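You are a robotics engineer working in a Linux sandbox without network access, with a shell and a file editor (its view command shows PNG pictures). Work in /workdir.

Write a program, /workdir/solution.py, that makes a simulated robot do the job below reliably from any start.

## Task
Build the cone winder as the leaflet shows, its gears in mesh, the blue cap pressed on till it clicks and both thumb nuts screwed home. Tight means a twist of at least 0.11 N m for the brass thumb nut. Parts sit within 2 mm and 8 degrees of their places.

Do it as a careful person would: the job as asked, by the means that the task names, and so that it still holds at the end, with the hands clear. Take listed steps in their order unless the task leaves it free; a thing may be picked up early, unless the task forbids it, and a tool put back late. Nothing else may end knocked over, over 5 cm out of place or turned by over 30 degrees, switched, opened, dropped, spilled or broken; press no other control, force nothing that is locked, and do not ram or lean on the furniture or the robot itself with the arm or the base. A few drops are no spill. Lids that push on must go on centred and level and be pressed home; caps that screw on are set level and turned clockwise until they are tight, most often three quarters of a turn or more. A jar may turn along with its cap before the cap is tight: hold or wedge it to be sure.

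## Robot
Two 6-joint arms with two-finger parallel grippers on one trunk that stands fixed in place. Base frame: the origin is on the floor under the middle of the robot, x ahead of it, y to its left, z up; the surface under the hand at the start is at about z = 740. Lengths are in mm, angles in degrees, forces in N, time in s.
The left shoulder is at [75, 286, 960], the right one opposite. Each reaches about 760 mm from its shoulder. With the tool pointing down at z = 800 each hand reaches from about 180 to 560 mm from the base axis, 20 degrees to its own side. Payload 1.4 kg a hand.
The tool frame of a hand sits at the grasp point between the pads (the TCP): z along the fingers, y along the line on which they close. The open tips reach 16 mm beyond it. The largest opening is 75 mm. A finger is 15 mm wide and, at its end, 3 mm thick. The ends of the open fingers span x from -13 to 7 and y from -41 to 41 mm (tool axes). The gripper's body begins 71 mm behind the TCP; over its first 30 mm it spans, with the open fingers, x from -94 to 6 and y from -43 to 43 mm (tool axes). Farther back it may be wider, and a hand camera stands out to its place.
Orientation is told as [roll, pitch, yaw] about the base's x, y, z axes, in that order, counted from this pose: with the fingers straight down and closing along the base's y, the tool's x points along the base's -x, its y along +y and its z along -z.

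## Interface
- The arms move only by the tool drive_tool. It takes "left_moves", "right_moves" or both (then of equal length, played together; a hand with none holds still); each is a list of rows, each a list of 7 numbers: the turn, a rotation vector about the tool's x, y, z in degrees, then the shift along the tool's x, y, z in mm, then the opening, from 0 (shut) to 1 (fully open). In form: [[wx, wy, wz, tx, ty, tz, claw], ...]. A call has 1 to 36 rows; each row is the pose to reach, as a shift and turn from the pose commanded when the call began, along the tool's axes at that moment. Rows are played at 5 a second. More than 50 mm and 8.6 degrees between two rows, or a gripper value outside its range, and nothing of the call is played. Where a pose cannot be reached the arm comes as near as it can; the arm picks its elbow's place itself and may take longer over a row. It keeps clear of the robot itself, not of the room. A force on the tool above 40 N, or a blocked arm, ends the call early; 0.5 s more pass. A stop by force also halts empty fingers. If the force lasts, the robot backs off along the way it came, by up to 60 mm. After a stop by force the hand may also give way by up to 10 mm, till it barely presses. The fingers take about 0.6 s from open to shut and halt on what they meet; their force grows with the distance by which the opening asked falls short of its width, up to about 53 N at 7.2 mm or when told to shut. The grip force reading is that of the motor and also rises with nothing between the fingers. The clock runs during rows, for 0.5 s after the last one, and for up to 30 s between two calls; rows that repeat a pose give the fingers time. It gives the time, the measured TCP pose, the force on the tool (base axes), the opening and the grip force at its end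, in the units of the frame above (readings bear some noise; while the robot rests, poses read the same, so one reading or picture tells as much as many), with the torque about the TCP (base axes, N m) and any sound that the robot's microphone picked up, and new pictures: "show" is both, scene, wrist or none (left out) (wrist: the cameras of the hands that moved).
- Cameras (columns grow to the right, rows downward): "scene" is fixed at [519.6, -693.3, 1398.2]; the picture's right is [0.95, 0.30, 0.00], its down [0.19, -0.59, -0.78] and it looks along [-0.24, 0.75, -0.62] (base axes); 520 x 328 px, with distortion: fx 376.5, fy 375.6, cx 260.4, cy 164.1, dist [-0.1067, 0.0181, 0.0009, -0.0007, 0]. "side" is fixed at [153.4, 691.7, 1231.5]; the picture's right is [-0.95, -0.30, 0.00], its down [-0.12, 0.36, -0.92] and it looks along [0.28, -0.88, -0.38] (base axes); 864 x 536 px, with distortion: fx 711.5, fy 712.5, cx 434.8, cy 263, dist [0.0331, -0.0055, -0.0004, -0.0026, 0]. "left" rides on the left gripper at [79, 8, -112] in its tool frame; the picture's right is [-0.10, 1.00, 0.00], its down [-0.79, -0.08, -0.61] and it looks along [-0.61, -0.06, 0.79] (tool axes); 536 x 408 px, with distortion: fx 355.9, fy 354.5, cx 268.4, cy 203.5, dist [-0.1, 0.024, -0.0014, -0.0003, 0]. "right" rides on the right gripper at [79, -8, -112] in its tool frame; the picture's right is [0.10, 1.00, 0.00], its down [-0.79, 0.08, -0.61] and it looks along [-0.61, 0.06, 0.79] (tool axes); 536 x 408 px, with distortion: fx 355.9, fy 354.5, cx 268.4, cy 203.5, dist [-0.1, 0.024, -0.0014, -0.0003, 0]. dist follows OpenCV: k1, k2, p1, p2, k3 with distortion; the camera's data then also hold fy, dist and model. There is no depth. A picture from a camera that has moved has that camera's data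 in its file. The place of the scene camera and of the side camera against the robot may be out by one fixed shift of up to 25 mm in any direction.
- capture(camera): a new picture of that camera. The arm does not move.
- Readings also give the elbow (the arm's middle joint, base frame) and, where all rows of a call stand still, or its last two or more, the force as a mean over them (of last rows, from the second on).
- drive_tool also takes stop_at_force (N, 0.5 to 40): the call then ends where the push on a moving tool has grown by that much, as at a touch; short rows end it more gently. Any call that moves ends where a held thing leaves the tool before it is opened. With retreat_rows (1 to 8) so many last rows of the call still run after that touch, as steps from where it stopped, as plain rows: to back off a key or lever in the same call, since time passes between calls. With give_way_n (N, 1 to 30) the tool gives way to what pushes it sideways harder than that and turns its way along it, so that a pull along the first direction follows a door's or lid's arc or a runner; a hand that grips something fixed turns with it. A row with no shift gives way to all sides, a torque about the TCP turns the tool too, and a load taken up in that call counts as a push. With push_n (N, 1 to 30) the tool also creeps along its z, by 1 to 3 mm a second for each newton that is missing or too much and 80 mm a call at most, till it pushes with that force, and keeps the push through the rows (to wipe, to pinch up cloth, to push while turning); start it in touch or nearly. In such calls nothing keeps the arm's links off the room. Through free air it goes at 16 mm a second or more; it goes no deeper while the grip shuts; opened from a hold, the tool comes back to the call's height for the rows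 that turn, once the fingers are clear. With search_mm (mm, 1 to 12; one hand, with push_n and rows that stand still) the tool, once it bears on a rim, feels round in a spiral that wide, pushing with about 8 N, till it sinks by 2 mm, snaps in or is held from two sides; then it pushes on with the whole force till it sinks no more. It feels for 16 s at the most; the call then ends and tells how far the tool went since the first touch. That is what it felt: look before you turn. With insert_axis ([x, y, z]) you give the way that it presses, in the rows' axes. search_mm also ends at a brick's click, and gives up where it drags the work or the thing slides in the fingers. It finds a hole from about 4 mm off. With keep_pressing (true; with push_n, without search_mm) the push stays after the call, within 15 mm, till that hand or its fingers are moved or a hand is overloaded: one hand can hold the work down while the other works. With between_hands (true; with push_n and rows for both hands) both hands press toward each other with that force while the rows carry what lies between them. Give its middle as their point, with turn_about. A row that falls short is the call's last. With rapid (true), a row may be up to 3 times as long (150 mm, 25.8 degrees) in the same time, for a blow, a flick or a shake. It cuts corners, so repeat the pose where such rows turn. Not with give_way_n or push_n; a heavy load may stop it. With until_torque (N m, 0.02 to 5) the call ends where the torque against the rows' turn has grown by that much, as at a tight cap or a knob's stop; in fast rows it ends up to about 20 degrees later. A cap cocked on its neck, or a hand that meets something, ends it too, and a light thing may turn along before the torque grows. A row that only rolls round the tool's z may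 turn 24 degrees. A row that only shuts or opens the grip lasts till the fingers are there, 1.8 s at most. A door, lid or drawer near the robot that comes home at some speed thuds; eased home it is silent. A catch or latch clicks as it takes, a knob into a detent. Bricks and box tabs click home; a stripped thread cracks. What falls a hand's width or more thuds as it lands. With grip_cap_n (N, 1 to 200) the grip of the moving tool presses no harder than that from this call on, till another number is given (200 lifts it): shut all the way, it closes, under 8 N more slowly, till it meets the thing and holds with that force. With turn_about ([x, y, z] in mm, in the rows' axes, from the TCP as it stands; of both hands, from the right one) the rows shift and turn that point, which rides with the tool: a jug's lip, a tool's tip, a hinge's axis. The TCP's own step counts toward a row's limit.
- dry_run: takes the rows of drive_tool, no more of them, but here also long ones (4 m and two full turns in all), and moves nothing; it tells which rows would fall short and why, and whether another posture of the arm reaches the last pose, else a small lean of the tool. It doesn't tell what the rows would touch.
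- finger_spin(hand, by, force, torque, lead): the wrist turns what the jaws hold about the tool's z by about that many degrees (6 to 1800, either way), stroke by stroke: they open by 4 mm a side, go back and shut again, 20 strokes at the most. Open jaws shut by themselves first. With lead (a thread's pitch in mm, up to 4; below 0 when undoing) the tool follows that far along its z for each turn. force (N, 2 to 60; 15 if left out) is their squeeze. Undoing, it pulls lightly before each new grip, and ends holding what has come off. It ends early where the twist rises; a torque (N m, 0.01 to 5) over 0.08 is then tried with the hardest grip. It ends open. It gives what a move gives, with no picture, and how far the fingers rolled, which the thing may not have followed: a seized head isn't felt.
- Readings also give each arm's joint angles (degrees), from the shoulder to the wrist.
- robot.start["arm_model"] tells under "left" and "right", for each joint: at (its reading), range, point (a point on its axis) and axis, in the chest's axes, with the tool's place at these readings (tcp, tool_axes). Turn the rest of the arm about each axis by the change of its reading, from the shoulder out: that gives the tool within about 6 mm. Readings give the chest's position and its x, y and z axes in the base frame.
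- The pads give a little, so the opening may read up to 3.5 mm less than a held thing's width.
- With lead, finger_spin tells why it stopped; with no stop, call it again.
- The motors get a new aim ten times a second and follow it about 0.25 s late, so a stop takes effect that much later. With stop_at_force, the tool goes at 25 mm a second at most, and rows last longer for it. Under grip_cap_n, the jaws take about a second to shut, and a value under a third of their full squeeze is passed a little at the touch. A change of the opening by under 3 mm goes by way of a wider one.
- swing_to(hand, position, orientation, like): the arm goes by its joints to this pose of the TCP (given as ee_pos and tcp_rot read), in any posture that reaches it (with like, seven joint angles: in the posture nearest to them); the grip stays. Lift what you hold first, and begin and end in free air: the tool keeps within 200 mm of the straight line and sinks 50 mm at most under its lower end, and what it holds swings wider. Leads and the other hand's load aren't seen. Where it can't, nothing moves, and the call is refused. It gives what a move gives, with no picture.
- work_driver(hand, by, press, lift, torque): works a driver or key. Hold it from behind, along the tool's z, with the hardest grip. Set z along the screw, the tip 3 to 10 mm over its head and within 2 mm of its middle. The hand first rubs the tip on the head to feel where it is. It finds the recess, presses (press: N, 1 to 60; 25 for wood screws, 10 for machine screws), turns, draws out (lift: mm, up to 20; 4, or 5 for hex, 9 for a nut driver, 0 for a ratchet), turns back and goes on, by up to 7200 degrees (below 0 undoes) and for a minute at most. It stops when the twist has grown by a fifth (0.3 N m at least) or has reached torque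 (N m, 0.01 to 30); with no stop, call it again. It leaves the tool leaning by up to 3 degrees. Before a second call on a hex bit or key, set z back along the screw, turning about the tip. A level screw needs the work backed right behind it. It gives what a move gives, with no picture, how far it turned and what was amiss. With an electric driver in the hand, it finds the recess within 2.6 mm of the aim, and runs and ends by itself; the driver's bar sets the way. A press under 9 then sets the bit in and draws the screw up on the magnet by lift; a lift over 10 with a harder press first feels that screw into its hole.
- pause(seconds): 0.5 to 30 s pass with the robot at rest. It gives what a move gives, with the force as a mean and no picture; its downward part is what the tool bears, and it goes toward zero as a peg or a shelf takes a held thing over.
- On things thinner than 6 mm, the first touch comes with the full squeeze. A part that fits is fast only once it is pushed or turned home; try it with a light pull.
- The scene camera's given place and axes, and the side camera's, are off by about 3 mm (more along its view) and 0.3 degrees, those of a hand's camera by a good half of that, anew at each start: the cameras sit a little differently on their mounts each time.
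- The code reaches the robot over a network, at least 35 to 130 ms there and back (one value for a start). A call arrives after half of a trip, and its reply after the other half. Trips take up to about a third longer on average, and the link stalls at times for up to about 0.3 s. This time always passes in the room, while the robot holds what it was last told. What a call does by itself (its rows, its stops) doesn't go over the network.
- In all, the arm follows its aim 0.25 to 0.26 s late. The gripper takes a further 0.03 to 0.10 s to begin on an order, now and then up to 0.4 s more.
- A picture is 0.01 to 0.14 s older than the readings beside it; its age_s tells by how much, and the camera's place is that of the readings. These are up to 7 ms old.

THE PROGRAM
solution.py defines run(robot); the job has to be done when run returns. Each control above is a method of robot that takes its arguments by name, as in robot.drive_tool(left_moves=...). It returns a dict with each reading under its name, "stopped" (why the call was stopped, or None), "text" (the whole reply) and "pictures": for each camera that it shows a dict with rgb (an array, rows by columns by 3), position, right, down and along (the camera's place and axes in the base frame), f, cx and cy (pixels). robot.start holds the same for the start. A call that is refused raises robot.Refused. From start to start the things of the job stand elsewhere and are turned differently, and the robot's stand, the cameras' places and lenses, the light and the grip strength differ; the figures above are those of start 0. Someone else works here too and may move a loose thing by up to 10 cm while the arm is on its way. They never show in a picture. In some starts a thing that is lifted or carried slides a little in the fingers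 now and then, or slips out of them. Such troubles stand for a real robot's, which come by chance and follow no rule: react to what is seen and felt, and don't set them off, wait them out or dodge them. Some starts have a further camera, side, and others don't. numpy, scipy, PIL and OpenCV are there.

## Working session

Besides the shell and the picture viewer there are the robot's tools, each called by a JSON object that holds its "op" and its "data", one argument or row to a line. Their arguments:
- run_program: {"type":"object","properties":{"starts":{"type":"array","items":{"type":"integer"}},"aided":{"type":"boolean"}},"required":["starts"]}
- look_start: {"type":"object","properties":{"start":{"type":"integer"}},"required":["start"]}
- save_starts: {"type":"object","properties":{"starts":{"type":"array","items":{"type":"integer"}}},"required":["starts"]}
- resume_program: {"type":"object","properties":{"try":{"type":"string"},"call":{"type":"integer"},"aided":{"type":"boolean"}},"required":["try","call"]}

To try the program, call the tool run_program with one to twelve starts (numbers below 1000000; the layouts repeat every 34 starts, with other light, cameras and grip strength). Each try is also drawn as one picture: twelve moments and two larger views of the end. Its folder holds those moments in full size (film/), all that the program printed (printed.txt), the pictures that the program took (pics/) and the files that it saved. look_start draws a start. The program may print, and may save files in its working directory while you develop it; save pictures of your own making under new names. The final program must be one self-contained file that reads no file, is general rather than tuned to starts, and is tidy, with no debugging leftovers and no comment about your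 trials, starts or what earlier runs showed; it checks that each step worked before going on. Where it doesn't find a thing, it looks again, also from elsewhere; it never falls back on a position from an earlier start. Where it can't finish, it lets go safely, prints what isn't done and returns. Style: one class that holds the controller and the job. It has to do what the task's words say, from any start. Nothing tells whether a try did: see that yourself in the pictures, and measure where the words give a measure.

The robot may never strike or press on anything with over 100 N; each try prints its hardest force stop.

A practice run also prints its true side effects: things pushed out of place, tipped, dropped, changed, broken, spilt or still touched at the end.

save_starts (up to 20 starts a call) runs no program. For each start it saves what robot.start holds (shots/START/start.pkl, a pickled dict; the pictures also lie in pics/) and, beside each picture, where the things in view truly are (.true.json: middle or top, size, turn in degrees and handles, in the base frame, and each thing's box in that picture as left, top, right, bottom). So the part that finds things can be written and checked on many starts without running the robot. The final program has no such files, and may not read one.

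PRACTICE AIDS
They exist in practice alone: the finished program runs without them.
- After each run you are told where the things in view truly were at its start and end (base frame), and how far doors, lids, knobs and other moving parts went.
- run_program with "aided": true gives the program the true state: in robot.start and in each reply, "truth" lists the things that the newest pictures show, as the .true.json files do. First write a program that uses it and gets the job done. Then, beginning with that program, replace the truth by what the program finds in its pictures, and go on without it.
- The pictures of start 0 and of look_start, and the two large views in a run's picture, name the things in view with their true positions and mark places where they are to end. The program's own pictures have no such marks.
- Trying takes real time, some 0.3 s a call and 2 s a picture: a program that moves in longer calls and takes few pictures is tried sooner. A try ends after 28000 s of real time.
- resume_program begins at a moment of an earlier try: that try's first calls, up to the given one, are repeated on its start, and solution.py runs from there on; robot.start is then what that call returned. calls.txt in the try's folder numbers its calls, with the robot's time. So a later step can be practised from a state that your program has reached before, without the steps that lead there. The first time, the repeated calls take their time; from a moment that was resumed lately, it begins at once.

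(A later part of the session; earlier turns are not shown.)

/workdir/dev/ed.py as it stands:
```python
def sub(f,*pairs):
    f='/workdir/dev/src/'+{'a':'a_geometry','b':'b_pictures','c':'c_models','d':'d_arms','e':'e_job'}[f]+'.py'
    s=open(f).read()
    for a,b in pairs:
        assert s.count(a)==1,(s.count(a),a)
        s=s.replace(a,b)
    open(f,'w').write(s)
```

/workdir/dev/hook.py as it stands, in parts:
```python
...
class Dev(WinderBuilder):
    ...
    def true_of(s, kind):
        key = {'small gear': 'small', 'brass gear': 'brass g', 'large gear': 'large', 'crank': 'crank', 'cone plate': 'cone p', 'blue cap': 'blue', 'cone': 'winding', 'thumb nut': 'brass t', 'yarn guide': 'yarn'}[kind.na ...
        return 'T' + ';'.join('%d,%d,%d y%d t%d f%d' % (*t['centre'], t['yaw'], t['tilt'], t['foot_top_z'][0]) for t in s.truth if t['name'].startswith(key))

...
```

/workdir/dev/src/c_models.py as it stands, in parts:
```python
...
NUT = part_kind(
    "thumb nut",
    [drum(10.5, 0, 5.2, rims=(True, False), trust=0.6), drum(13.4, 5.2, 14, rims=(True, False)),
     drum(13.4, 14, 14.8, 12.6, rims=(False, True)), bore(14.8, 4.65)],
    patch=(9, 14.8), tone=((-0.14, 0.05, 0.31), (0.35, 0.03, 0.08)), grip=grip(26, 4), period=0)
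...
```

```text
truly, at the start (base frame, mm): large gear wheel middle [556.0, 114.0, 763.0], turned -126.0 degrees; brass gear wheel middle [564.0, -271.0, 749.0], turned -110.0 degrees; small gear wheel middle [488.0, -243.0, 762.0], turned -122.0 degrees; crank handle middle [459.0, 98.0, 766.0], turned -67.0 degrees; cone plate middle [386.0, -97.0, 746.0], turned -81.0 degrees; winding cone middle [309.0, -212.0, 770.0], turned -96.0 degrees; yarn guide middle [468.0, -307.0, 787.0], turned -123.0 degrees; brass thumb nut middle [315.0, -90.0, 747.0], turned -84.0 degrees; brass thumb nut middle [375.0, 2.0, 747.0], turned -82.0 degrees; blue cap middle [295.0, -27.0, 747.0], turned -80.0 degrees; black peg middle [430.0, 215.0, 761.0], turned -90.0 degrees; black peg middle [430.0, 255.0, 761.0], turned -90.0 degrees; black peg middle [470.0, 215.0, 761.0], turned -90.0 degrees; black peg middle [470.0, 255.0, 761.0], turned -90.0 degrees; black peg middle [430.0, 295.0, 761.0], turned -90.0 degrees; black peg middle [510.0, 215.0, 761.0], turned -90.0 degrees
truly, at the end (base frame, mm): large gear wheel middle [515.0, -24.0, 779.0], turned -180.0 degrees; brass gear wheel middle [515.0, -85.0, 765.0], turned -144.0 degrees; small gear wheel middle [515.0, -123.0, 778.0], turned -124.0 degrees; crank handle middle [515.0, 2.0, 815.0], turned -90.0 degrees; cone plate middle [515.0, -123.0, 796.0], turned -34.0 degrees; winding cone middle [514.0, -123.0, 832.0], turned -61.0 degrees; yarn guide middle [468.0, -307.0, 787.0], turned -123.0 degrees; brass thumb nut middle [315.0, -90.0, 747.0], turned -84.0 degrees; brass thumb nut middle [515.0, -24.0, 818.0], turned -82.0 degrees; blue cap middle [515.0, -85.0, 782.0], turned 47.0 degrees; black peg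 middle [510.0, 215.0, 761.0], turned -90.0 degrees; black peg middle [550.0, 215.0, 761.0], turned -90.0 degrees; black peg middle [470.0, 215.0, 761.0], turned -90.0 degrees; leaflet middle [780.0, -90.0, 873.0], turned -86.0 degrees; black peg middle [430.0, 215.0, 761.0], turned -90.0 degrees; black peg middle [430.0, 295.0, 761.0], turned -90.0 degrees
Traceback (most recent call last):
  File "solution.py", line 1668, in run
    experiment(w)
    ~~~~~~~~~~^^^
  File "solution.py", line 1687, in experiment
    w.build()
    ~~~~~~~^^
  File "solution.py", line 1563, in build
    steps[name]()
    ~~~~~~~~~~~^^
  File "solution.py", line 1681, in go
    w.note('STEP', name); step(); w.checkpoint(name.replace(' ', '_'))
                          ~~~~^^
  File "solution.py", line 1553, in <lambda>
    "nut over the crank": lambda: self.mount_nut(LEFT_SHAFT),
                                  ~~~~~~~~~~~~~~^^^^^^^^^^^^
  File "solution.py", line 1540, in mount_nut
    self.persist(lambda: self.screw_home(part, TABLE + shaft.top - 11.4), 3)
    ~~~~~~~~~~~~^^^^^^^^^^^^^^^^^^^^^^^^^^^^^^^^^^^^^^^^^^^^^^^^^^^^^^^^^^^^
  File "solution.py", line 1382, in persist
    return action()
  File "solution.py", line 1540, in <lambda>
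    self.persist(lambda: self.screw_home(part, TABLE + shaft.top - 11.4), 3)
                         ~~~~~~~~~~~~~~~^^^^^^^^^^^^^^^^^^^^^^^^^^^^^^^^
  File "solution.py", line 1507, in screw_home
    self.note("  nut", found.support, offset(raised(part.pose, -heights[-1]), found.pose)[:3], [t for t in self.true_of(NUT) if t[0][2] > 770])
                                                                                                                                ~~~~^^^
IndexError: string index out of range

start 54: the program ran to its end; ended at 379 s after 245 calls; force stops 0; side effects: none; picture: runs/026_start54/film.png
truly, at the start (base frame, mm): large gear wheel middle [474.0, 161.0, 763.0], turned -74.0 degrees; brass gear wheel middle [541.0, -234.0, 749.0], turned -95.0 degrees; small gear wheel middle [395.0, -191.0, 762.0], turned -58.0 degrees; crank handle middle [378.0, 185.0, 766.0], turned -79.0 degrees; cone plate middle [323.0, -106.0, 746.0], turned -122.0 degrees; winding cone middle [295.0, -201.0, 770.0], turned -109.0 degrees; yarn guide middle [341.0, -290.0, 787.0], turned -122.0 degrees; brass thumb nut middle [250.0, 22.0, 747.0], turned -103.0 degrees; brass thumb nut middle [367.0, 79.0, 747.0], turned -99.0 degrees; blue cap middle [297.0, 203.0, 747.0], turned -120.0 degrees; black peg middle [380.0, 345.0, 761.0], turned -90.0 degrees; black peg middle [380.0, 305.0, 761.0], turned -90.0 degrees; black peg middle [420.0, 345.0, 761.0], turned -90.0 degrees; black peg middle [420.0, 305.0, 761.0], turned -90.0 degrees; black peg middle [380.0, 265.0, 761.0], turned -90.0 degrees; black peg middle [460.0, 345.0, 761.0], turned -90.0 degrees
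truly, at the end (base frame, mm): large gear wheel middle [465.0, 26.0, 779.0], turned -89.0 degrees; brass gear wheel middle [465.0, -35.0, 765.0], turned -32.0 degrees; small gear wheel middle [465.0, -73.0, 778.0], turned -55.0 degrees; crank handle middle [465.0, 52.0, 815.0], turned -89.0 degrees; cone plate middle [465.0, -73.0, 796.0], turned -145.0 degrees; winding cone middle [465.0, -73.0, 832.0], turned -68.0 degrees; yarn guide middle [341.0, -290.0, 787.0], turned -122.0 degrees; brass thumb nut middle [250.0, 22.0, 747.0], turned -103.0 degrees; brass thumb nut middle [465.0, 26.0, 818.0], turned -99.0 degrees; blue cap middle [465.0, -35.0, 782.0], turned -53.0 degrees; leaflet middle [683.0, -77.0, 873.0], turned -90.0 degrees; black peg middle [460.0, 265.0, 761.0], turned -90.0 degrees; black peg middle [500.0, 265.0, 761.0], turned -90.0 degrees; black peg middle [420.0, 265.0, 761.0], turned -90.0 degrees; black peg middle [380.0, 265.0, 761.0], turned -90.0 degrees; black peg middle [460.0, 305.0, 761.0], turned -90.0 degrees
Traceback (most recent call last):
  File "solution.py", line 1668, in run
    experiment(w)
    ~~~~~~~~~~^^^
  File "solution.py", line 1687, in experiment
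    w.build()
    ~~~~~~~^^
  File "solution.py", line 1563, in build
    steps[name]()
    ~~~~~~~~~~~^^
  File "solution.py", line 1681, in go
    w.note('STEP', name); step(); w.checkpoint(name.replace(' ', '_'))
                          ~~~~^^
  File "solution.py", line 1553, in <lambda>
    "nut over the crank": lambda: self.mount_nut(LEFT_SHAFT),
                                  ~~~~~~~~~~~~~~^^^^^^^^^^^^
  File "solution.py", line 1540, in mount_nut
    self.persist(lambda: self.screw_home(part, TABLE + shaft.top - 11.4), 3)
    ~~~~~~~~~~~~^^^^^^^^^^^^^^^^^^^^^^^^^^^^^^^^^^^^^^^^^^^^^^^^^^^^^^^^^^^^
  File "solution.py", line 1382, in persist
    return action()
  File "solution.py", line 1540, in <lambda>
    self.persist(lambda: self.screw_home(part, TABLE + shaft.top - 11.4), 3)
                         ~~~~~~~~~~~~~~~^^^^^^^^^^^^^^^^^^^^^^^^^^^^^^^^
  File "solution.py", line 1507, in screw_home
    self.note("  nut", found.support, offset(raised(part.pose, -heights[-1]), found.pose)[:3], [t for t in self.true_of(NUT) if t[0][2] > 770])
                                                                                                                                ~~~~^^^
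IndexError: string index out of range

start 55: the program ran to its end; ended at 354 s after 232 calls; force stops 0; side effects: none; picture: runs/026_start55/film.png
truly, at the start (base frame, mm): large gear wheel middle [460.0, 147.0, 763.0], turned -69.0 degrees; brass gear wheel middle [517.0, -247.0, 749.0], turned -104.0 degrees; small gear wheel middle [380.0, -205.0, 762.0], turned -76.0 degrees; crank handle middle [368.0, 100.0, 766.0], turned -105.0 degrees; cone plate middle [349.0, -125.0, 746.0], turned -83.0 degrees; winding cone middle [276.0, -207.0, 770.0], turned -55.0 degrees; yarn guide middle [398.0, -299.0, 787.0], turned -76.0 degrees; brass thumb nut middle [283.0, 71.0, 747.0], turned -70.0 degrees; brass thumb nut middle [330.0, 8.0, 747.0], turned -70.0 degrees; blue cap middle [303.0, 159.0, 747.0], turned -60.0 degrees; black peg middle [380.0, 265.0, 761.0], turned -90.0 degrees; black peg middle [420.0, 265.0, 761.0], turned -90.0 degrees; black peg middle [380.0, 305.0, 761.0], turned -90.0 degrees; black peg middle [460.0, 265.0, 761.0], turned -90.0 degrees; black peg middle [420.0, 305.0, 761.0], turned -90.0 degrees; black peg middle [380.0, 345.0, 761.0], turned -90.0 degrees
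truly, at the end (base frame, mm): large gear wheel middle [465.0, 26.0, 779.0], turned -90.0 degrees; brass gear wheel middle [465.0, -34.0, 765.0], turned -27.0 degrees; small gear wheel middle [465.0, -72.0, 778.0], turned -68.0 degrees; crank handle middle [465.0, 52.0, 815.0], turned -90.0 degrees; cone plate middle [465.0, -73.0, 796.0], turned -67.0 degrees; winding cone middle [464.0, -73.0, 832.0], turned 6.0 degrees; yarn guide middle [398.0, -299.0, 787.0], turned -76.0 degrees; brass thumb nut middle [283.0, 71.0, 747.0], turned -70.0 degrees; brass thumb nut middle [465.0, 26.0, 818.0], turned -70.0 degrees; blue cap middle [465.0, -35.0, 782.0], turned -125.0 degrees; leaflet middle [665.0, 12.0, 873.0], turned -91.0 degrees; black peg middle [460.0, 265.0, 761.0], turned -90.0 degrees; black peg middle [500.0, 265.0, 761.0], turned -90.0 degrees; black peg middle [420.0, 265.0, 761.0], turned -90.0 degrees; black peg middle [380.0, 265.0, 761.0], turned -90.0 degrees; black peg middle [460.0, 305.0, 761.0], turned -90.0 degrees
Traceback (most recent call last):
  File "solution.py", line 1668, in run
    experiment(w)
    ~~~~~~~~~~^^^
  File "solution.py", line 1687, in experiment
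    w.build()
    ~~~~~~~^^
  File "solution.py", line 1563, in build
    steps[name]()
    ~~~~~~~~~~~^^
  File "solution.py", line 1681, in go
    w.note('STEP', name); step(); w.checkpoint(name.replace(' ', '_'))
                          ~~~~^^
  File "solution.py", line 1553, in <lambda>
    "nut over the crank": lambda: self.mount_nut(LEFT_SHAFT),
                                  ~~~~~~~~~~~~~~^^^^^^^^^^^^
  File "solution.py", line 1540, in mount_nut
    self.persist(lambda: self.screw_home(part, TABLE + shaft.top - 11.4), 3)
    ~~~~~~~~~~~~^^^^^^^^^^^^^^^^^^^^^^^^^^^^^^^^^^^^^^^^^^^^^^^^^^^^^^^^^^^^
  File "solution.py", line 1382, in persist
    return action()
  File "solution.py", line 1540, in <lambda>
    self.persist(lambda: self.screw_home(part, TABLE + shaft.top - 11.4), 3)
                         ~~~~~~~~~~~~~~~^^^^^^^^^^^^^^^^^^^^^^^^^^^^^^^^
  File "solution.py", line 1507, in screw_home
    self.note("  nut", found.support, offset(raised(part.pose, -heights[-1]), found.pose)[:3], [t for t in self.true_of(NUT) if t[0][2] > 770])
                                                                                                                                ~~~~^^^
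IndexError: string index out of range

start 56: the program ran to its end; ended at 381 s after 249 calls; force stops 0; side effects: none; picture: runs/026_start56/film.png
truly, at the start (base frame, mm): large gear wheel middle [537.0, 163.0, 763.0], turned -90.0 degrees; brass gear wheel middle [529.0, -248.0, 749.0], turned -92.0 degrees; small gear wheel middle [446.0, -185.0, 762.0], turned -82.0 degrees; crank handle middle [426.0, 172.0, 766.0], turned -67.0 degrees; cone plate middle [278.0, -118.0, 746.0], turned -84.0 degrees; winding cone middle [282.0, -196.0, 770.0], turned -64.0 degrees; yarn guide middle [346.0, -283.0, 787.0], turned -97.0 degrees; brass thumb nut middle [254.0, 15.0, 747.0], turned -105.0 degrees; brass thumb nut middle [331.0, 18.0, 747.0], turned -76.0 degrees; blue cap middle [260.0, 159.0, 747.0], turned -106.0 degrees; black peg middle [380.0, 265.0, 761.0], turned -90.0 degrees; black peg middle [420.0, 265.0, 761.0], turned -90.0 degrees; black peg middle [380.0, 305.0, 761.0], turned -90.0 degrees; black peg middle [460.0, 265.0, 761.0], turned -90.0 degrees; black peg middle [420.0, 305.0, 761.0], turned -90.0 degrees; black peg middle [380.0, 345.0, 761.0], turned -90.0 degrees
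truly, at the end (base frame, mm): large gear wheel middle [465.0, 26.0, 779.0], turned -90.0 degrees; brass gear wheel middle [465.0, -35.0, 765.0], turned -33.0 degrees; small gear wheel middle [465.0, -73.0, 778.0], turned -85.0 degrees; crank handle middle [464.0, 52.0, 815.0], turned -90.0 degrees; cone plate middle [464.0, -73.0, 796.0], turned -85.0 degrees; winding cone middle [465.0, -73.0, 832.0], turned 2.0 degrees; yarn guide middle [346.0, -283.0, 787.0], turned -97.0 degrees; brass thumb nut middle [254.0, 15.0, 747.0], turned -105.0 degrees; brass thumb nut middle [465.0, 26.0, 818.0], turned -40.0 degrees; blue cap middle [465.0, -35.0, 782.0], turned -123.0 degrees; black peg middle [460.0, 265.0, 761.0], turned -90.0 degrees; leaflet middle [720.0, 14.0, 873.0], turned -89.0 degrees; black peg middle [500.0, 265.0, 761.0], turned -90.0 degrees; black peg middle [420.0, 265.0, 761.0], turned -90.0 degrees; black peg middle [380.0, 265.0, 761.0], turned -90.0 degrees; black peg middle [460.0, 305.0, 761.0], turned -90.0 degrees
Traceback (most recent call last):
  File "solution.py", line 1668, in run
    experiment(w)
    ~~~~~~~~~~^^^
  File "solution.py", line 1687, in experiment
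    w.build()
    ~~~~~~~^^
  File "solution.py", line 1563, in build
    steps[name]()
    ~~~~~~~~~~~^^
  File "solution.py", line 1681, in go
    w.note('STEP', name); step(); w.checkpoint(name.replace(' ', '_'))
                          ~~~~^^
  File "solution.py", line 1553, in <lambda>
    "nut over the crank": lambda: self.mount_nut(LEFT_SHAFT),
                                  ~~~~~~~~~~~~~~^^^^^^^^^^^^
  File "solution.py", line 1540, in mount_nut
    self.persist(lambda: self.screw_home(part, TABLE + shaft.top - 11.4), 3)
    ~~~~~~~~~~~~^^^^^^^^^^^^^^^^^^^^^^^^^^^^^^^^^^^^^^^^^^^^^^^^^^^^^^^^^^^^
  File "solution.py", line 1382, in persist
    return action()
  File "solution.py", line 1540, in <lambda>
    self.persist(lambda: self.screw_home(part, TABLE + shaft.top - 11.4), 3)
                         ~~~~~~~~~~~~~~~^^^^^^^^^^^^^^^^^^^^^^^^^^^^^^^^
  File "solution.py", line 1507, in screw_home
    self.note("  nut", found.support, offset(raised(part.pose, -heights[-1]), found.pose)[:3], [t for t in self.true_of(NUT) if t[0][2] > 770])
                                                                                                                                ~~~~^^^
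IndexError: string index out of range

start 57: the program ran to its end; ended at 385 s after 245 calls; force stops 0; side effects: none; picture: runs/026_start57/film.png
truly, at the start (base frame, mm): large gear wheel middle [562.0, 107.0, 763.0], turned -74.0 degrees; brass gear wheel middle [574.0, -277.0, 749.0], turned -77.0 degrees; small gear wheel middle [478.0, -263.0, 762.0], turned -83.0 degrees; crank handle middle [455.0, 114.0, 766.0], turned -72.0 degrees; cone plate middle [344.0, -120.0, 746.0], turned -79.0 degrees; winding cone middle [295.0, -208.0, 770.0], turned -101.0 degrees; yarn guide middle [539.0, -363.0, 787.0], turned -114.0 degrees; brass thumb nut middle [333.0, 52.0, 747.0], turned -74.0 degrees; brass thumb nut middle [373.0, -42.0, 747.0], turned -101.0 degrees; blue cap middle [394.0, 27.0, 747.0], turned -76.0 degrees; black peg middle [430.0, 295.0, 761.0], turned -90.0 degrees; black peg middle [430.0, 255.0, 761.0], turned -90.0 degrees; black peg middle [430.0, 215.0, 761.0], turned -90.0 degrees; black peg middle [470.0, 295.0, 761.0], turned -90.0 degrees; black peg middle [470.0, 255.0, 761.0], turned -90.0 degrees; black peg middle [470.0, 215.0, 761.0], turned -90.0 degrees
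truly, at the end (base frame, mm): large gear wheel middle [515.0, -24.0, 779.0], turned -89.0 degrees; brass gear wheel middle [515.0, -85.0, 765.0], turned 5.0 degrees; small gear wheel middle [515.0, -123.0, 778.0], turned -49.0 degrees; crank handle middle [515.0, 2.0, 815.0], turned -89.0 degrees; cone plate middle [515.0, -123.0, 796.0], turned -48.0 degrees; winding cone middle [515.0, -123.0, 832.0], turned -46.0 degrees; yarn guide middle [539.0, -363.0, 787.0], turned -114.0 degrees; brass thumb nut middle [333.0, 52.0, 747.0], turned -74.0 degrees; brass thumb nut middle [515.0, -24.0, 818.0], turned -100.0 degrees; blue cap middle [515.0, -85.0, 782.0], turned -21.0 degrees; black peg middle [510.0, 215.0, 761.0], turned -90.0 degrees; black peg middle [550.0, 215.0, 761.0], turned -90.0 degrees; black peg middle [470.0, 215.0, 761.0], turned -90.0 degrees; leaflet middle [749.0, -166.0, 873.0], turned -94.0 degrees; black peg middle [430.0, 215.0, 761.0], turned -90.0 degrees; black peg middle [430.0, 295.0, 761.0], turned -90.0 degrees
Traceback (most recent call last):
  File "solution.py", line 1668, in run
    experiment(w)
    ~~~~~~~~~~^^^
  File "solution.py", line 1687, in experiment
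    w.build()
    ~~~~~~~^^
  File "solution.py", line 1563, in build
    steps[name]()
    ~~~~~~~~~~~^^
  File "solution.py", line 1681, in go
    w.note('STEP', name); step(); w.checkpoint(name.replace(' ', '_'))
                          ~~~~^^
  File "solution.py", line 1553, in <lambda>
    "nut over the crank": lambda: self.mount_nut(LEFT_SHAFT),
                                  ~~~~~~~~~~~~~~^^^^^^^^^^^^
  File "solution.py", line 1540, in mount_nut
    self.persist(lambda: self.screw_home(part, TABLE + shaft.top - 11.4), 3)
    ~~~~~~~~~~~~^^^^^^^^^^^^^^^^^^^^^^^^^^^^^^^^^^^^^^^^^^^^^^^^^^^^^^^^^^^^
  File "solution.py", line 1382, in persist
    return action()
  File "solution.py", line 1540, in <lambda>
    self.persist(lambda: self.screw_home(part, TABLE + shaft.top - 11.4), 3)
                         ~~~~~~~~~~~~~~~^^^^^^^^^^^^^^^^^^^^^^^^^^^^^^^^
  File "solution.py", line 1507, in screw_home
    self.note("  nut", found.support, offset(raised(part.pose, -heights[-1]), found.pose)[:3], [t for t in self.true_of(NUT) if t[0][2] > 770])
                                                                                                                                ~~~~^^^
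IndexError: string index out of range

start 58: the program ran to its end; ended at 292 s after 182 calls; force stops 0; side effects: none; picture: runs/026_start58/film.png
truly, at the start (base frame, mm): large gear wheel middle [577.0, 159.0, 763.0], turned -89.0 degrees; brass gear wheel middle [606.0, -188.0, 749.0], turned -82.0 degrees; small gear wheel middle [515.0, -181.0, 762.0], turned -87.0 degrees; crank handle middle [474.0, 67.0, 766.0], turned -117.0 degrees; cone plate middle [388.0, -126.0, 746.0], turned -100.0 degrees; winding cone middle [496.0, -250.0, 770.0], turned -114.0 degrees; yarn guide middle [548.0, -315.0, 787.0], turned -110.0 degrees; brass thumb nut middle [382.0, 77.0, 747.0], turned -67.0 degrees; brass thumb nut middle [412.0, -29.0, 747.0], turned -92.0 degrees; blue cap middle [400.0, 194.0, 747.0], turned -83.0 degrees; black peg middle [480.0, 305.0, 761.0], turned -90.0 degrees; black peg middle [480.0, 265.0, 761.0], turned -90.0 degrees; black peg middle [480.0, 345.0, 761.0], turned -90.0 degrees; black peg middle [520.0, 305.0, 761.0], turned -90.0 degrees; black peg middle [520.0, 265.0, 761.0], turned -90.0 degrees; black peg middle [520.0, 345.0, 761.0], turned -90.0 degrees
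truly, at the end (base frame, mm): large gear wheel middle [565.0, 26.0, 779.0], turned -90.0 degrees; brass gear wheel middle [565.0, -35.0, 765.0], turned -73.0 degrees; small gear wheel middle [565.0, -73.0, 778.0], turned -81.0 degrees; crank handle middle [566.0, 52.0, 815.0], turned -90.0 degrees; cone plate middle [388.0, -126.0, 746.0], turned -100.0 degrees; winding cone middle [496.0, -250.0, 770.0], turned -114.0 degrees; yarn guide middle [548.0, -315.0, 787.0], turned -110.0 degrees; brass thumb nut middle [382.0, 77.0, 747.0], turned -67.0 degrees; brass thumb nut middle [412.0, -29.0, 747.0], turned -92.0 degrees; blue cap middle [400.0, 194.0, 747.0], turned -83.0 degrees; black peg middle [480.0, 345.0, 761.0], turned -90.0 degrees; black peg middle [480.0, 305.0, 761.0], turned -90.0 degrees; black peg middle [480.0, 265.0, 761.0], turned -90.0 degrees; black peg middle [520.0, 345.0, 761.0], turned -90.0 degrees; black peg middle [520.0, 305.0, 761.0], turned -90.0 degrees; black peg middle [520.0, 265.0, 761.0], turned -90.0 degrees
Stopped, as the blue cap isn't where it was. Not done: blue cap, cone plate, cone, nut over the crank, nut over the cone, yarn guide.
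end 291.9

start 59: the program ran to its end; ended at 1008 s after 417 calls; force stops 0; side effects: none; picture: runs/026_start59/film.png
truly, at the start (base frame, mm): large gear wheel middle [587.0, 165.0, 763.0], turned -91.0 degrees; brass gear wheel middle [591.0, -239.0, 749.0], turned -73.0 degrees; small gear wheel middle [501.0, -168.0, 762.0], turned -95.0 degrees; crank handle middle [474.0, 120.0, 766.0], turned -104.0 degrees; cone plate middle [402.0, -66.0, 746.0], turned -68.0 degrees; winding cone middle [366.0, -189.0, 770.0], turned -118.0 degrees; yarn guide middle [414.0, -260.0, 787.0], turned -88.0 degrees; brass thumb nut middle [416.0, 84.0, 747.0], turned -100.0 degrees; brass thumb nut middle [427.0, 25.0, 747.0], turned -116.0 degrees; blue cap middle [369.0, 115.0, 747.0], turned -84.0 degrees; black peg middle [480.0, 345.0, 761.0], turned -90.0 degrees; black peg middle [480.0, 305.0, 761.0], turned -90.0 degrees; black peg middle [520.0, 345.0, 761.0], turned -90.0 degrees; black peg middle [480.0, 265.0, 761.0], turned -90.0 degrees; black peg middle [520.0, 305.0, 761.0], turned -90.0 degrees; black peg middle [520.0, 265.0, 761.0], turned -90.0 degrees
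truly, at the end (base frame, mm): large gear wheel middle [587.0, 165.0, 763.0], turned -91.0 degrees; brass gear wheel middle [591.0, -239.0, 749.0], turned -73.0 degrees; small gear wheel middle [405.0, -83.0, 754.0], turned 132.0 degrees; crank handle middle [474.0, 120.0, 766.0], turned -104.0 degrees; cone plate middle [372.0, -55.0, 746.0], turned -81.0 degrees; winding cone middle [366.0, -189.0, 770.0], turned -118.0 degrees; yarn guide middle [414.0, -260.0, 787.0], turned -88.0 degrees; brass thumb nut middle [416.0, 84.0, 747.0], turned -100.0 degrees; brass thumb nut middle [427.0, 25.0, 747.0], turned -116.0 degrees; blue cap middle [369.0, 115.0, 747.0], turned -84.0 degrees; black peg middle [480.0, 345.0, 761.0], turned -90.0 degrees; black peg middle [480.0, 305.0, 761.0], turned -90.0 degrees; black peg middle [480.0, 265.0, 761.0], turned -90.0 degrees; black peg middle [520.0, 345.0, 761.0], turned -90.0 degrees; black peg middle [520.0, 305.0, 761.0], turned -90.0 degrees; black peg middle [520.0, 265.0, 761.0], turned -90.0 degrees
Stopped, as the small gear wasn't found. Not done: small gear, brass gear, large gear, crank, blue cap, cone plate, cone, nut over the crank, nut over the cone, yarn guide.
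end 1007.6

start 60: the program ran to its end; ended at 337 s after 220 calls; force stops 0; side effects: none; picture: runs/026_start60/film.png
truly, at the start (base frame, mm): large gear wheel middle [455.0, 125.0, 763.0], turned -94.0 degrees; brass gear wheel middle [513.0, -293.0, 749.0], turned -70.0 degrees; small gear wheel middle [410.0, -250.0, 762.0], turned -97.0 degrees; crank handle middle [354.0, 98.0, 766.0], turned -103.0 degrees; cone plate middle [329.0, -143.0, 746.0], turned -89.0 degrees; winding cone middle [303.0, -223.0, 770.0], turned -80.0 degrees; yarn guide middle [416.0, -359.0, 787.0], turned -120.0 degrees; brass thumb nut middle [290.0, -12.0, 747.0], turned -95.0 degrees; brass thumb nut middle [364.0, -56.0, 747.0], turned -70.0 degrees; blue cap middle [260.0, 33.0, 747.0], turned -96.0 degrees; black peg middle [380.0, 295.0, 761.0], turned -90.0 degrees; black peg middle [380.0, 255.0, 761.0], turned -90.0 degrees; black peg middle [380.0, 215.0, 761.0], turned -90.0 degrees; black peg middle [420.0, 295.0, 761.0], turned -90.0 degrees; black peg middle [420.0, 255.0, 761.0], turned -90.0 degrees; black peg middle [420.0, 215.0, 761.0], turned -90.0 degrees
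truly, at the end (base frame, mm): large gear wheel middle [465.0, -24.0, 779.0], turned -91.0 degrees; brass gear wheel middle [465.0, -85.0, 765.0], turned -6.0 degrees; small gear wheel middle [465.0, -123.0, 778.0], turned -100.0 degrees; crank handle middle [465.0, 2.0, 815.0], turned -91.0 degrees; cone plate middle [465.0, -123.0, 796.0], turned -10.0 degrees; winding cone middle [465.0, -123.0, 832.0], turned -127.0 degrees; yarn guide middle [416.0, -359.0, 787.0], turned -120.0 degrees; brass thumb nut middle [290.0, -12.0, 747.0], turned -95.0 degrees; brass thumb nut middle [465.0, -24.0, 818.0], turned -69.0 degrees; blue cap middle [465.0, -85.0, 782.0], turned -132.0 degrees; black peg middle [380.0, 295.0, 761.0], turned -90.0 degrees; black peg middle [460.0, 215.0, 761.0], turned -90.0 degrees; black peg middle [500.0, 215.0, 761.0], turned -90.0 degrees; black peg middle [420.0, 215.0, 761.0], turned -90.0 degrees; black peg middle [420.0, 295.0, 761.0], turned -90.0 degrees; black peg middle [380.0, 255.0, 761.0], turned -90.0 degrees
Traceback (most recent call last):
  File "solution.py", line 1668, in run
    experiment(w)
    ~~~~~~~~~~^^^
  File "solution.py", line 1687, in experiment
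    w.build()
    ~~~~~~~^^
  File "solution.py", line 1563, in build
    steps[name]()
    ~~~~~~~~~~~^^
  File "solution.py", line 1681, in go
    w.note('STEP', name); step(); w.checkpoint(name.replace(' ', '_'))
                          ~~~~^^
  File "solution.py", line 1553, in <lambda>
    "nut over the crank": lambda: self.mount_nut(LEFT_SHAFT),
                                  ~~~~~~~~~~~~~~^^^^^^^^^^^^
  File "solution.py", line 1540, in mount_nut
    self.persist(lambda: self.screw_home(part, TABLE + shaft.top - 11.4), 3)
    ~~~~~~~~~~~~^^^^^^^^^^^^^^^^^^^^^^^^^^^^^^^^^^^^^^^^^^^^^^^^^^^^^^^^^^^^
  File "solution.py", line 1382, in persist
    return action()
  File "solution.py", line 1540, in <lambda>
    self.persist(lambda: self.screw_home(part, TABLE + shaft.top - 11.4), 3)
                         ~~~~~~~~~~~~~~~^^^^^^^^^^^^^^^^^^^^^^^^^^^^^^^^
  File "solution.py", line 1507, in screw_home
    self.note("  nut", found.support, offset(raised(part.pose, -heights[-1]), found.pose)[:3], [t for t in self.true_of(NUT) if t[0][2] > 770])
                                                                                                                                ~~~~^^^
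IndexError: string index out of range

start 61: the program ran to its end; ended at 348 s after 226 calls; force stops 0; side effects: none; picture: runs/026_start61/film.png
truly, at the start (base frame, mm): large gear wheel middle [476.0, 184.0, 763.0], turned -85.0 degrees; brass gear wheel middle [501.0, -210.0, 749.0], turned -114.0 degrees; small gear wheel middle [409.0, -212.0, 762.0], turned -103.0 degrees; crank handle middle [350.0, 161.0, 766.0], turned -109.0 degrees; cone plate middle [271.0, -66.0, 746.0], turned -98.0 degrees; winding cone middle [315.0, -190.0, 770.0], turned -83.0 degrees; yarn guide middle [440.0, -292.0, 787.0], turned -67.0 degrees; brass thumb nut middle [357.0, 87.0, 747.0], turned -86.0 degrees; brass thumb nut middle [284.0, 6.0, 747.0], turned -81.0 degrees; blue cap middle [273.0, 77.0, 747.0], turned -111.0 degrees; black peg middle [380.0, 265.0, 761.0], turned -90.0 degrees; black peg middle [420.0, 265.0, 761.0], turned -90.0 degrees; black peg middle [380.0, 305.0, 761.0], turned -90.0 degrees; black peg middle [460.0, 265.0, 761.0], turned -90.0 degrees; black peg middle [420.0, 305.0, 761.0], turned -90.0 degrees; black peg middle [380.0, 345.0, 761.0], turned -90.0 degrees
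truly, at the end (base frame, mm): large gear wheel middle [465.0, 26.0, 779.0], turned -90.0 degrees; brass gear wheel middle [465.0, -35.0, 765.0], turned -46.0 degrees; small gear wheel middle [465.0, -73.0, 778.0], turned -100.0 degrees; crank handle middle [465.0, 52.0, 815.0], turned -91.0 degrees; cone plate middle [465.0, -73.0, 796.0], turned -100.0 degrees; winding cone middle [465.0, -72.0, 832.0], turned -83.0 degrees; yarn guide middle [440.0, -292.0, 787.0], turned -67.0 degrees; brass thumb nut middle [465.0, 26.0, 818.0], turned -86.0 degrees; brass thumb nut middle [284.0, 6.0, 747.0], turned -81.0 degrees; blue cap middle [465.0, -35.0, 782.0], turned -104.0 degrees; leaflet middle [696.0, -31.0, 873.0], turned -89.0 degrees; black peg middle [460.0, 265.0, 761.0], turned -90.0 degrees; black peg middle [500.0, 265.0, 761.0], turned -90.0 degrees; black peg middle [420.0, 265.0, 761.0], turned -90.0 degrees; black peg middle [380.0, 265.0, 761.0], turned -90.0 degrees; black peg middle [460.0, 305.0, 761.0], turned -90.0 degrees
Traceback (most recent call last):
  File "solution.py", line 1668, in run
    experiment(w)
    ~~~~~~~~~~^^^
  File "solution.py", line 1687, in experiment
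    w.build()
    ~~~~~~~^^
  File "solution.py", line 1563, in build
    steps[name]()
    ~~~~~~~~~~~^^
  File "solution.py", line 1681, in go
    w.note('STEP', name); step(); w.checkpoint(name.replace(' ', '_'))
                          ~~~~^^
  File "solution.py", line 1553, in <lambda>
    "nut over the crank": lambda: self.mount_nut(LEFT_SHAFT),
                                  ~~~~~~~~~~~~~~^^^^^^^^^^^^
  File "solution.py", line 1540, in mount_nut
    self.persist(lambda: self.screw_home(part, TABLE + shaft.top - 11.4), 3)
    ~~~~~~~~~~~~^^^^^^^^^^^^^^^^^^^^^^^^^^^^^^^^^^^^^^^^^^^^^^^^^^^^^^^^^^^^
  File "solution.py", line 1382, in persist
    return action()
  File "solution.py", line 1540, in <lambda>
    self.persist(lambda: self.screw_home(part, TABLE + shaft.top - 11.4), 3)
                         ~~~~~~~~~~~~~~~^^^^^^^^^^^^^^^^^^^^^^^^^^^^^^^^
  File "solution.py", line 1507, in screw_home
    self.note("  nut", found.support, offset(raised(part.pose, -heights[-1]), found.pose)[:3], [t for t in self.true_of(NUT) if t[0][2] > 770])
                                                                                                                                ~~~~^^^
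IndexError: string index out of range
```

```bash
cd /workdir/dev; python - <<'E'
from ed import sub
sub('e',("[t for t in self.true_of(NUT) if t[0][2] > 770])","self.true_of(NUT))"))
E
sed -i 's/extra\[:14\]/extra[:8]/; s/if l.strip(): extra.append(l\[:150\])/pass/' brief.py; python brief.py 026; cd ../runs; p(){ echo "== $1"; awk -v a=$2 -v b=$3 '{n=substr($1,2)+0} n>=a&&n<=b' 026_start$1/log.txt | sed 's/  */ /g; s/ sd \[.*//' | cut -c1-150; }; p 58 118 150; p 59 10 40
```

```text
026_start50 397/703 small:r15 x (.60 0.7) brass:r5  (.08 10.7)r40 xxx (.54 0.5) large:l20 l20 x (.75 0.1) crank:l15 x (.49 1.6) cap:r10 xox (.59 0.5) plate:r25 x (.54 -0.4) cone:r10 x (.54 1.1) n.crank:r15 x (.57 0.8)
    [35 87/237] TROUBLE the brass gear isn't where it was
026_start51 330/618 small:r15 x (.60 0.6) brass:r10 x (.61 1.6) large:l15 xxxx (.73 1.1) crank:l10 x (.49 0.9) cap:r10 x (.66 0.4) plate:r25 x (.63 0.) cone:r15 x (.62 1.3) n.crank:l15 x (.66 1.4)
026_start52 352/635 small:r15 x (.67 1.4) brass:r10 x (.65 1.1) large:l15 x (.75 0.2) crank:l0 x (.59 0.9) cap:r10 x (.72 1.5) plate:r25 xox (.63 -0.1) cone:r15 x (.60 0.4) n.crank:l15 x (.67 0.9)
026_start53 400/695 small:r25 x (.61 -0.3) brass:r0 xr0 r0 x (.63 0.4) large:l30 l30 xxxx (.73 -0.) crank:l25 x (.50 1.6) cap:r0 r0 x (.67 -0.6) plate:r25 x (.59 -0.1) cone:r20 xx (.61 0.5) n.crank:r30 x (.57 0.1)
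    [55 117/241] TROUBLE the brass gear didn't find its place
    [55 117/243] set down [ 411.2 -179.2] 5.63
026_start54 378/697 small:r15 x (.58 0.5) brass:r10 xxx (.60 0.8) large:l15 l15  (.13 58.)l15 l15 xx (.68 0.5) crank:l10 x (.44 1.) cap:l0 x (.51 -0.) plate:r25 x (.58 -0.5) cone:r15 xx (.60 0.7) n.crank:l15 x (.59 0.1)
    [76 142/352] TROUBLE the large gear isn't where it was
026_start55 354/665 small:r15 x (.60 1.5) brass:r10  (.09 2.3)r10 x (.65 1.5) large:l15 l15 x (.74 -0.1) crank:l10 x (.54 0.8) cap:r35 x (.57 -1.) plate:r25 x (.53 -0.2) cone:r15 x (.51 0.8) n.crank:l15 x (.62 -0.2)
    [41 93/257] TROUBLE the brass gear isn't where it was
026_start56 381/685 small:r15 x (.65 0.8) brass:r10  (.10 2.3)r10 x (.67 0.7) large:l20  (.09 58.6)l20 x (.71 0.9) crank:l15 x (.43 2.) cap:r10 xo (.69 1.3) plate:r25 x (.60 0.1) cone:r15 xx (.67 1.3) n.crank:l20 x (.64 0.3)
    [51 102/294]   ROBOT ['stopped in row 7 (right hand): the held thing left the tool; the commanded pose is now the measured one']
    [51 102/294] TROUBLE the brass gear slipped out of the fingers
    [87 160/372] TROUBLE the large gear isn't where it was
026_start57 384/707 small:r20 x (.66 0.6) brass:r10 x (.71 1.1) large:l25 l25  (.16 58.9)l25 l25 xx (.72 0.1) crank:l20 x (.47 0.9) cap:r10 x (.74 1.3) plate:r25 x (.67 -0.2) cone:r20 x (.71 1.) n.crank:r25 x (.52 0.5)
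    [75 144/344]   ROBOT ['stopped in row 7 (left hand): the held thing left the tool; the commanded pose is now the measured one']
    [75 144/344] TROUBLE the large gear slipped out of the fingers
026_start58 286/542 small:r25 x (.55 0.4) brass:r40 x (.59 0.7) large:l30 x (.69 0.3) crank:l30 x (.62 0.6) cap:r35  (.24 3.4)r35  (.24 14.8)r35  (.23 3.4)r35  (.24 3.1)r35  (.24 3.3)r35  (.24 3.1)r35  (.24 3.5)r35 
    [125 204/430] TROUBLE the blue cap isn't where it was
    [133 216/446] TROUBLE the blue cap isn't where it was
    [141 228/461] TROUBLE the blue cap isn't where it was
    [149 239/477] TROUBLE the blue cap isn't where it was
    [157 251/493] TROUBLE the blue cap isn't where it was
    [165 262/509] TROUBLE the blue cap isn't where it was
    [173 274/525] TROUBLE the blue cap isn't where it was
    [181 286/542] TROUBLE the blue cap isn't where it was
026_start59 1003/1416 small:r30  (.12 11.4) (.13 5.9) (.15 -0.5) (.14 -1.) (.15 3.4) (.14 3.1) (.15 5.6)
    [25 70/242]   ROBOT ['heard: thud']
    [25 70/242] TROUBLE the small gear slipped out of the fingers
    [80 200/439] TROUBLE the small gear wasn't found
    [136 338/626] TROUBLE the small gear wasn't found
    [192 472/810] TROUBLE the small gear wasn't found
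    [248 604/958] TROUBLE the small gear wasn't found
    [304 735/1113] TROUBLE the small gear wasn't found
    [360 870/1267] TROUBLE the small gear wasn't found
026_start60 337/626 small:r15 x (.65 0.4) brass:r5 x (.71 0.7) large:l20 x (.69 0.7) crank:l15 x (.50 0.7) cap:r5 xxx (.69 0.1) plate:r25 x (.63 -0.3) cone:r0 xxo (.72 -0.) n.crank:r15 x (.57 0.2)
026_start61 348/650 small:r20 x (.64 0.2) brass:r10 xx (.63 0.7) large:l15  (.12 58.5)l15 xo (.70 0.4) crank:l10 x (.54 0.9) cap:r10 x (.71 0.2) plate:r25 xo (.67 -0.4) cone:r15 r15 x (.63 0.6) n.crank:l15 x (.59 -0.1)
    [67 130/335] TROUBLE the large gear isn't where it was
== 58
[118 189/409] lowered to 50.00 [ 0.2 -0.3 0.4 0.2 -0.3 0.1] [-2.3, 1.1, -0.7] 16.50
[122 193/416] look 29 l [549.1 71.5 866.8] h3.7 t-30.8 base True 0.86 25 [ 0.4 -0.1 0.4 -0. -0.1 0. ]
[122 193/416] seated crank 0.62 139.54 [ 0.4 -0.9 0.6 -6. 1.9 -0.8] T566,52,815 y-90 t6 f785
[122 193/416] CHECKPOINT crank
[122 193/416] STEP blue cap
[122 193/417] plan blue cap right 35.00 48.00 -6.00 4.87
[125 204/430] look 30 r [395.7 183.9 796.3] h47.8 t-35.1 base False 0.00 0 [0. 0. 0. 0. 0. 0.]
[125 204/430] located blue cap 0.28 [-3. 3.9 1.3 0. 0. 0. ] T400,194,747 y-83 t0 f740
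[125 204/430] TROUBLE the blue cap isn't where it was
[129 210/437] look 31 r [496.8 -62.2 895. ] h27.3 t-20.2 base True 0.69 105 [-1.6 1.4 -0.1 0.3 0.3 0. ]
[129 210/437] seated blue cap 0.24 7.34 [ 0. -0.1 3.4 0. -0. 0. ] T400,194,747 y-83 t0 f740
[131 211/440] look 32 r [ 407.5 -116.5 954.1] h26.7 t-4.9 base True 0.74 63 [ 0.8 -0.9 0.1 -0.1 -0.1 -0.1]
[131 211/441] plan blue cap right 35.00 48.00 -6.00 4.96
[133 216/446] look 33 r [396. 191.7 800.9] h47.9 t-35.7 base False 0.00 0 [0. 0. 0. 0. 0. 0.]
[133 216/446] located blue cap 0.25 [-0.5 1.1 0.4 0. 0. 0. ] T400,194,747 y-83 t0 f740
[133 216/446] TROUBLE the blue cap isn't where it was
[137 221/451] look 34 r [495.6 -61.5 892.8] h27.4 t-19.9 base True 0.69 105 [-0.9 1.1 0. 0.2 0.2 0.1]
[137 221/451] seated blue cap 0.24 7.52 [ 0.2 0.1 14.8 -0. 0. -0. ] T400,194,747 y-83 t0 f740
[139 223/454] look 35 r [ 404.9 -117.1 954. ] h26.6 t-4.8 base True 0.73 59 [ 0.7 -1. 0. -0.1 -0. -0.1]
[139 223/456] plan blue cap right 35.00 48.00 -6.00 4.93
[141 228/460] look 36 r [393.1 190. 798.8] h48.0 t-34.9 base False 0.00 0 [0. 0. 0. 0. 0. 0.]
[141 228/461] located blue cap 0.28 [-0.2 0.9 1.5 0. 0. 0. ] T400,194,747 y-83 t0 f740
[141 228/461] TROUBLE the blue cap isn't where it was
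[145 233/466] look 37 r [497.1 -63.6 895.1] h27.2 t-19.9 base True 0.71 105 [-0.5 0.9 0.3 0.2 0.1 0. ]
[145 233/466] seated blue cap 0.23 7.07 [-0. -0.1 3.4 0. -0. 0. ] T400,194,747 y-83 t0 f740
[147 235/469] look 38 r [ 407.4 -115. 954.5] h26.7 t-5.0 base True 0.72 62 [ 0.4 -0.8 -0.1 -0.1 -0. -0. ]
[147 235/471] plan blue cap right 35.00 48.00 -6.00 4.92
[149 239/476] look 39 r [392.4 186.7 799.3] h48.1 t-35.2 base False 0.00 0 [0. 0. 0. 0. 0. 0.]
[149 239/477] located blue cap 0.27 [-0.4 1.2 1.1 0. 0. 0. ] T400,194,747 y-83 t0 f740
[149 239/477] TROUBLE the blue cap isn't where it was
== 59
[11 20/29] look 4 r [ 322.7 -209.7 941.2] h16.9 t4.8
[13 24/42] look 5 r [ 425.3 -247.8 955.6] h9.6 t-3.3 base True 0.74 121 [ 20.9 -13.7 3.5 -1. -2.4 -2.9]
[13 24/187] CHECKPOINT survey
[13 24/187] STEP small gear
[13 24/192] plan small gear right 30.00 -6.00 0.00 2.27
[15 56/213] look 6 r [ 478.2 -164.6 827.2] h-6.1 t-29.2 base True 0.72 106 [-2.8 3.5 1.2 0.9 -0.4 0.1]
[15 56/214] located small gear 0.55 [ 0.3 0.2 -0.2 -0. -0.1 -0.1] T501,-168,762 y-95 t0 f740
[15 56/214] located brass gear 0.60 [ 2.8 -0.8 0.7 0. 0. 0.5] T591,-239,749 y-73 t0 f740
[20 63/221] look 7 r [ 494.2 -163.8 768.5] h-6.3 t-29.7 base True 0.65 71 [ 0.3 -0.2 0.7 0. -0.2 -0. ]
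[20 63/222] at grip 0.60 [ 0.8 0.8 2. -0. -0.3 0.3]
[24 66/227] look 8 r [ 490.6 -163.3 783.6] h-6.1 t-28.4 base True 0.67 85 [ 0.6 0.1 1.3 0. -0.2 -0.1]
[24 66/227] held 21.50 0.48 84.19 [ 1.1 0. 0.8 0.1 -1. 0.4] T498,-168,777 y-95 t1 f755
[24 66/237] wider 0.47 83.64 [ 1.4 0.1 0.6 0.2 -0.9 0.6]
[25 70/242] ROBOT ['heard: thud']
[25 70/242] TROUBLE the small gear slipped out of the fingers
[29 75/249] look 9 r [496.8 -92.7 880.5] h24.6 t-20.4 base True 0.79 181 [-0.7 1.1 -0. 0.1 0.2 0. ]
[29 75/250] seated small gear 0.12 14.92 [ 0.4 -0.2 11.4 0.2 -0. 83.6] T405,-83,754 y132 t104 f730
[31 78/253] look 10 r [ 408.9 -120.8 957.1] h26.5 t-4.7 base True 0.85 90 [ 1.4 -0.6 0.8 -0. -0.1 -0.1]
[34 85/262] look 11 l [391.8 49.5 959.7] h-35.2 t-10.2 base True 0.89 110 [ 1.1 0.8 0.4 -0.1 -0.1 0. ]
[36 89/270] look 12 l [306.9 119.3 940. ] h-34.5 t5.5 base False 0.84 8 [-4.2 -4.9 -0.8 -0.3 0.3 -0.2]
[39 95/280] look 13 r [ 320.7 -213.5 944.6] h17.0 t4.9 base True 0.87 26 [ 0.2 -0.3 -0.1 -0. -0. -0. ]
```

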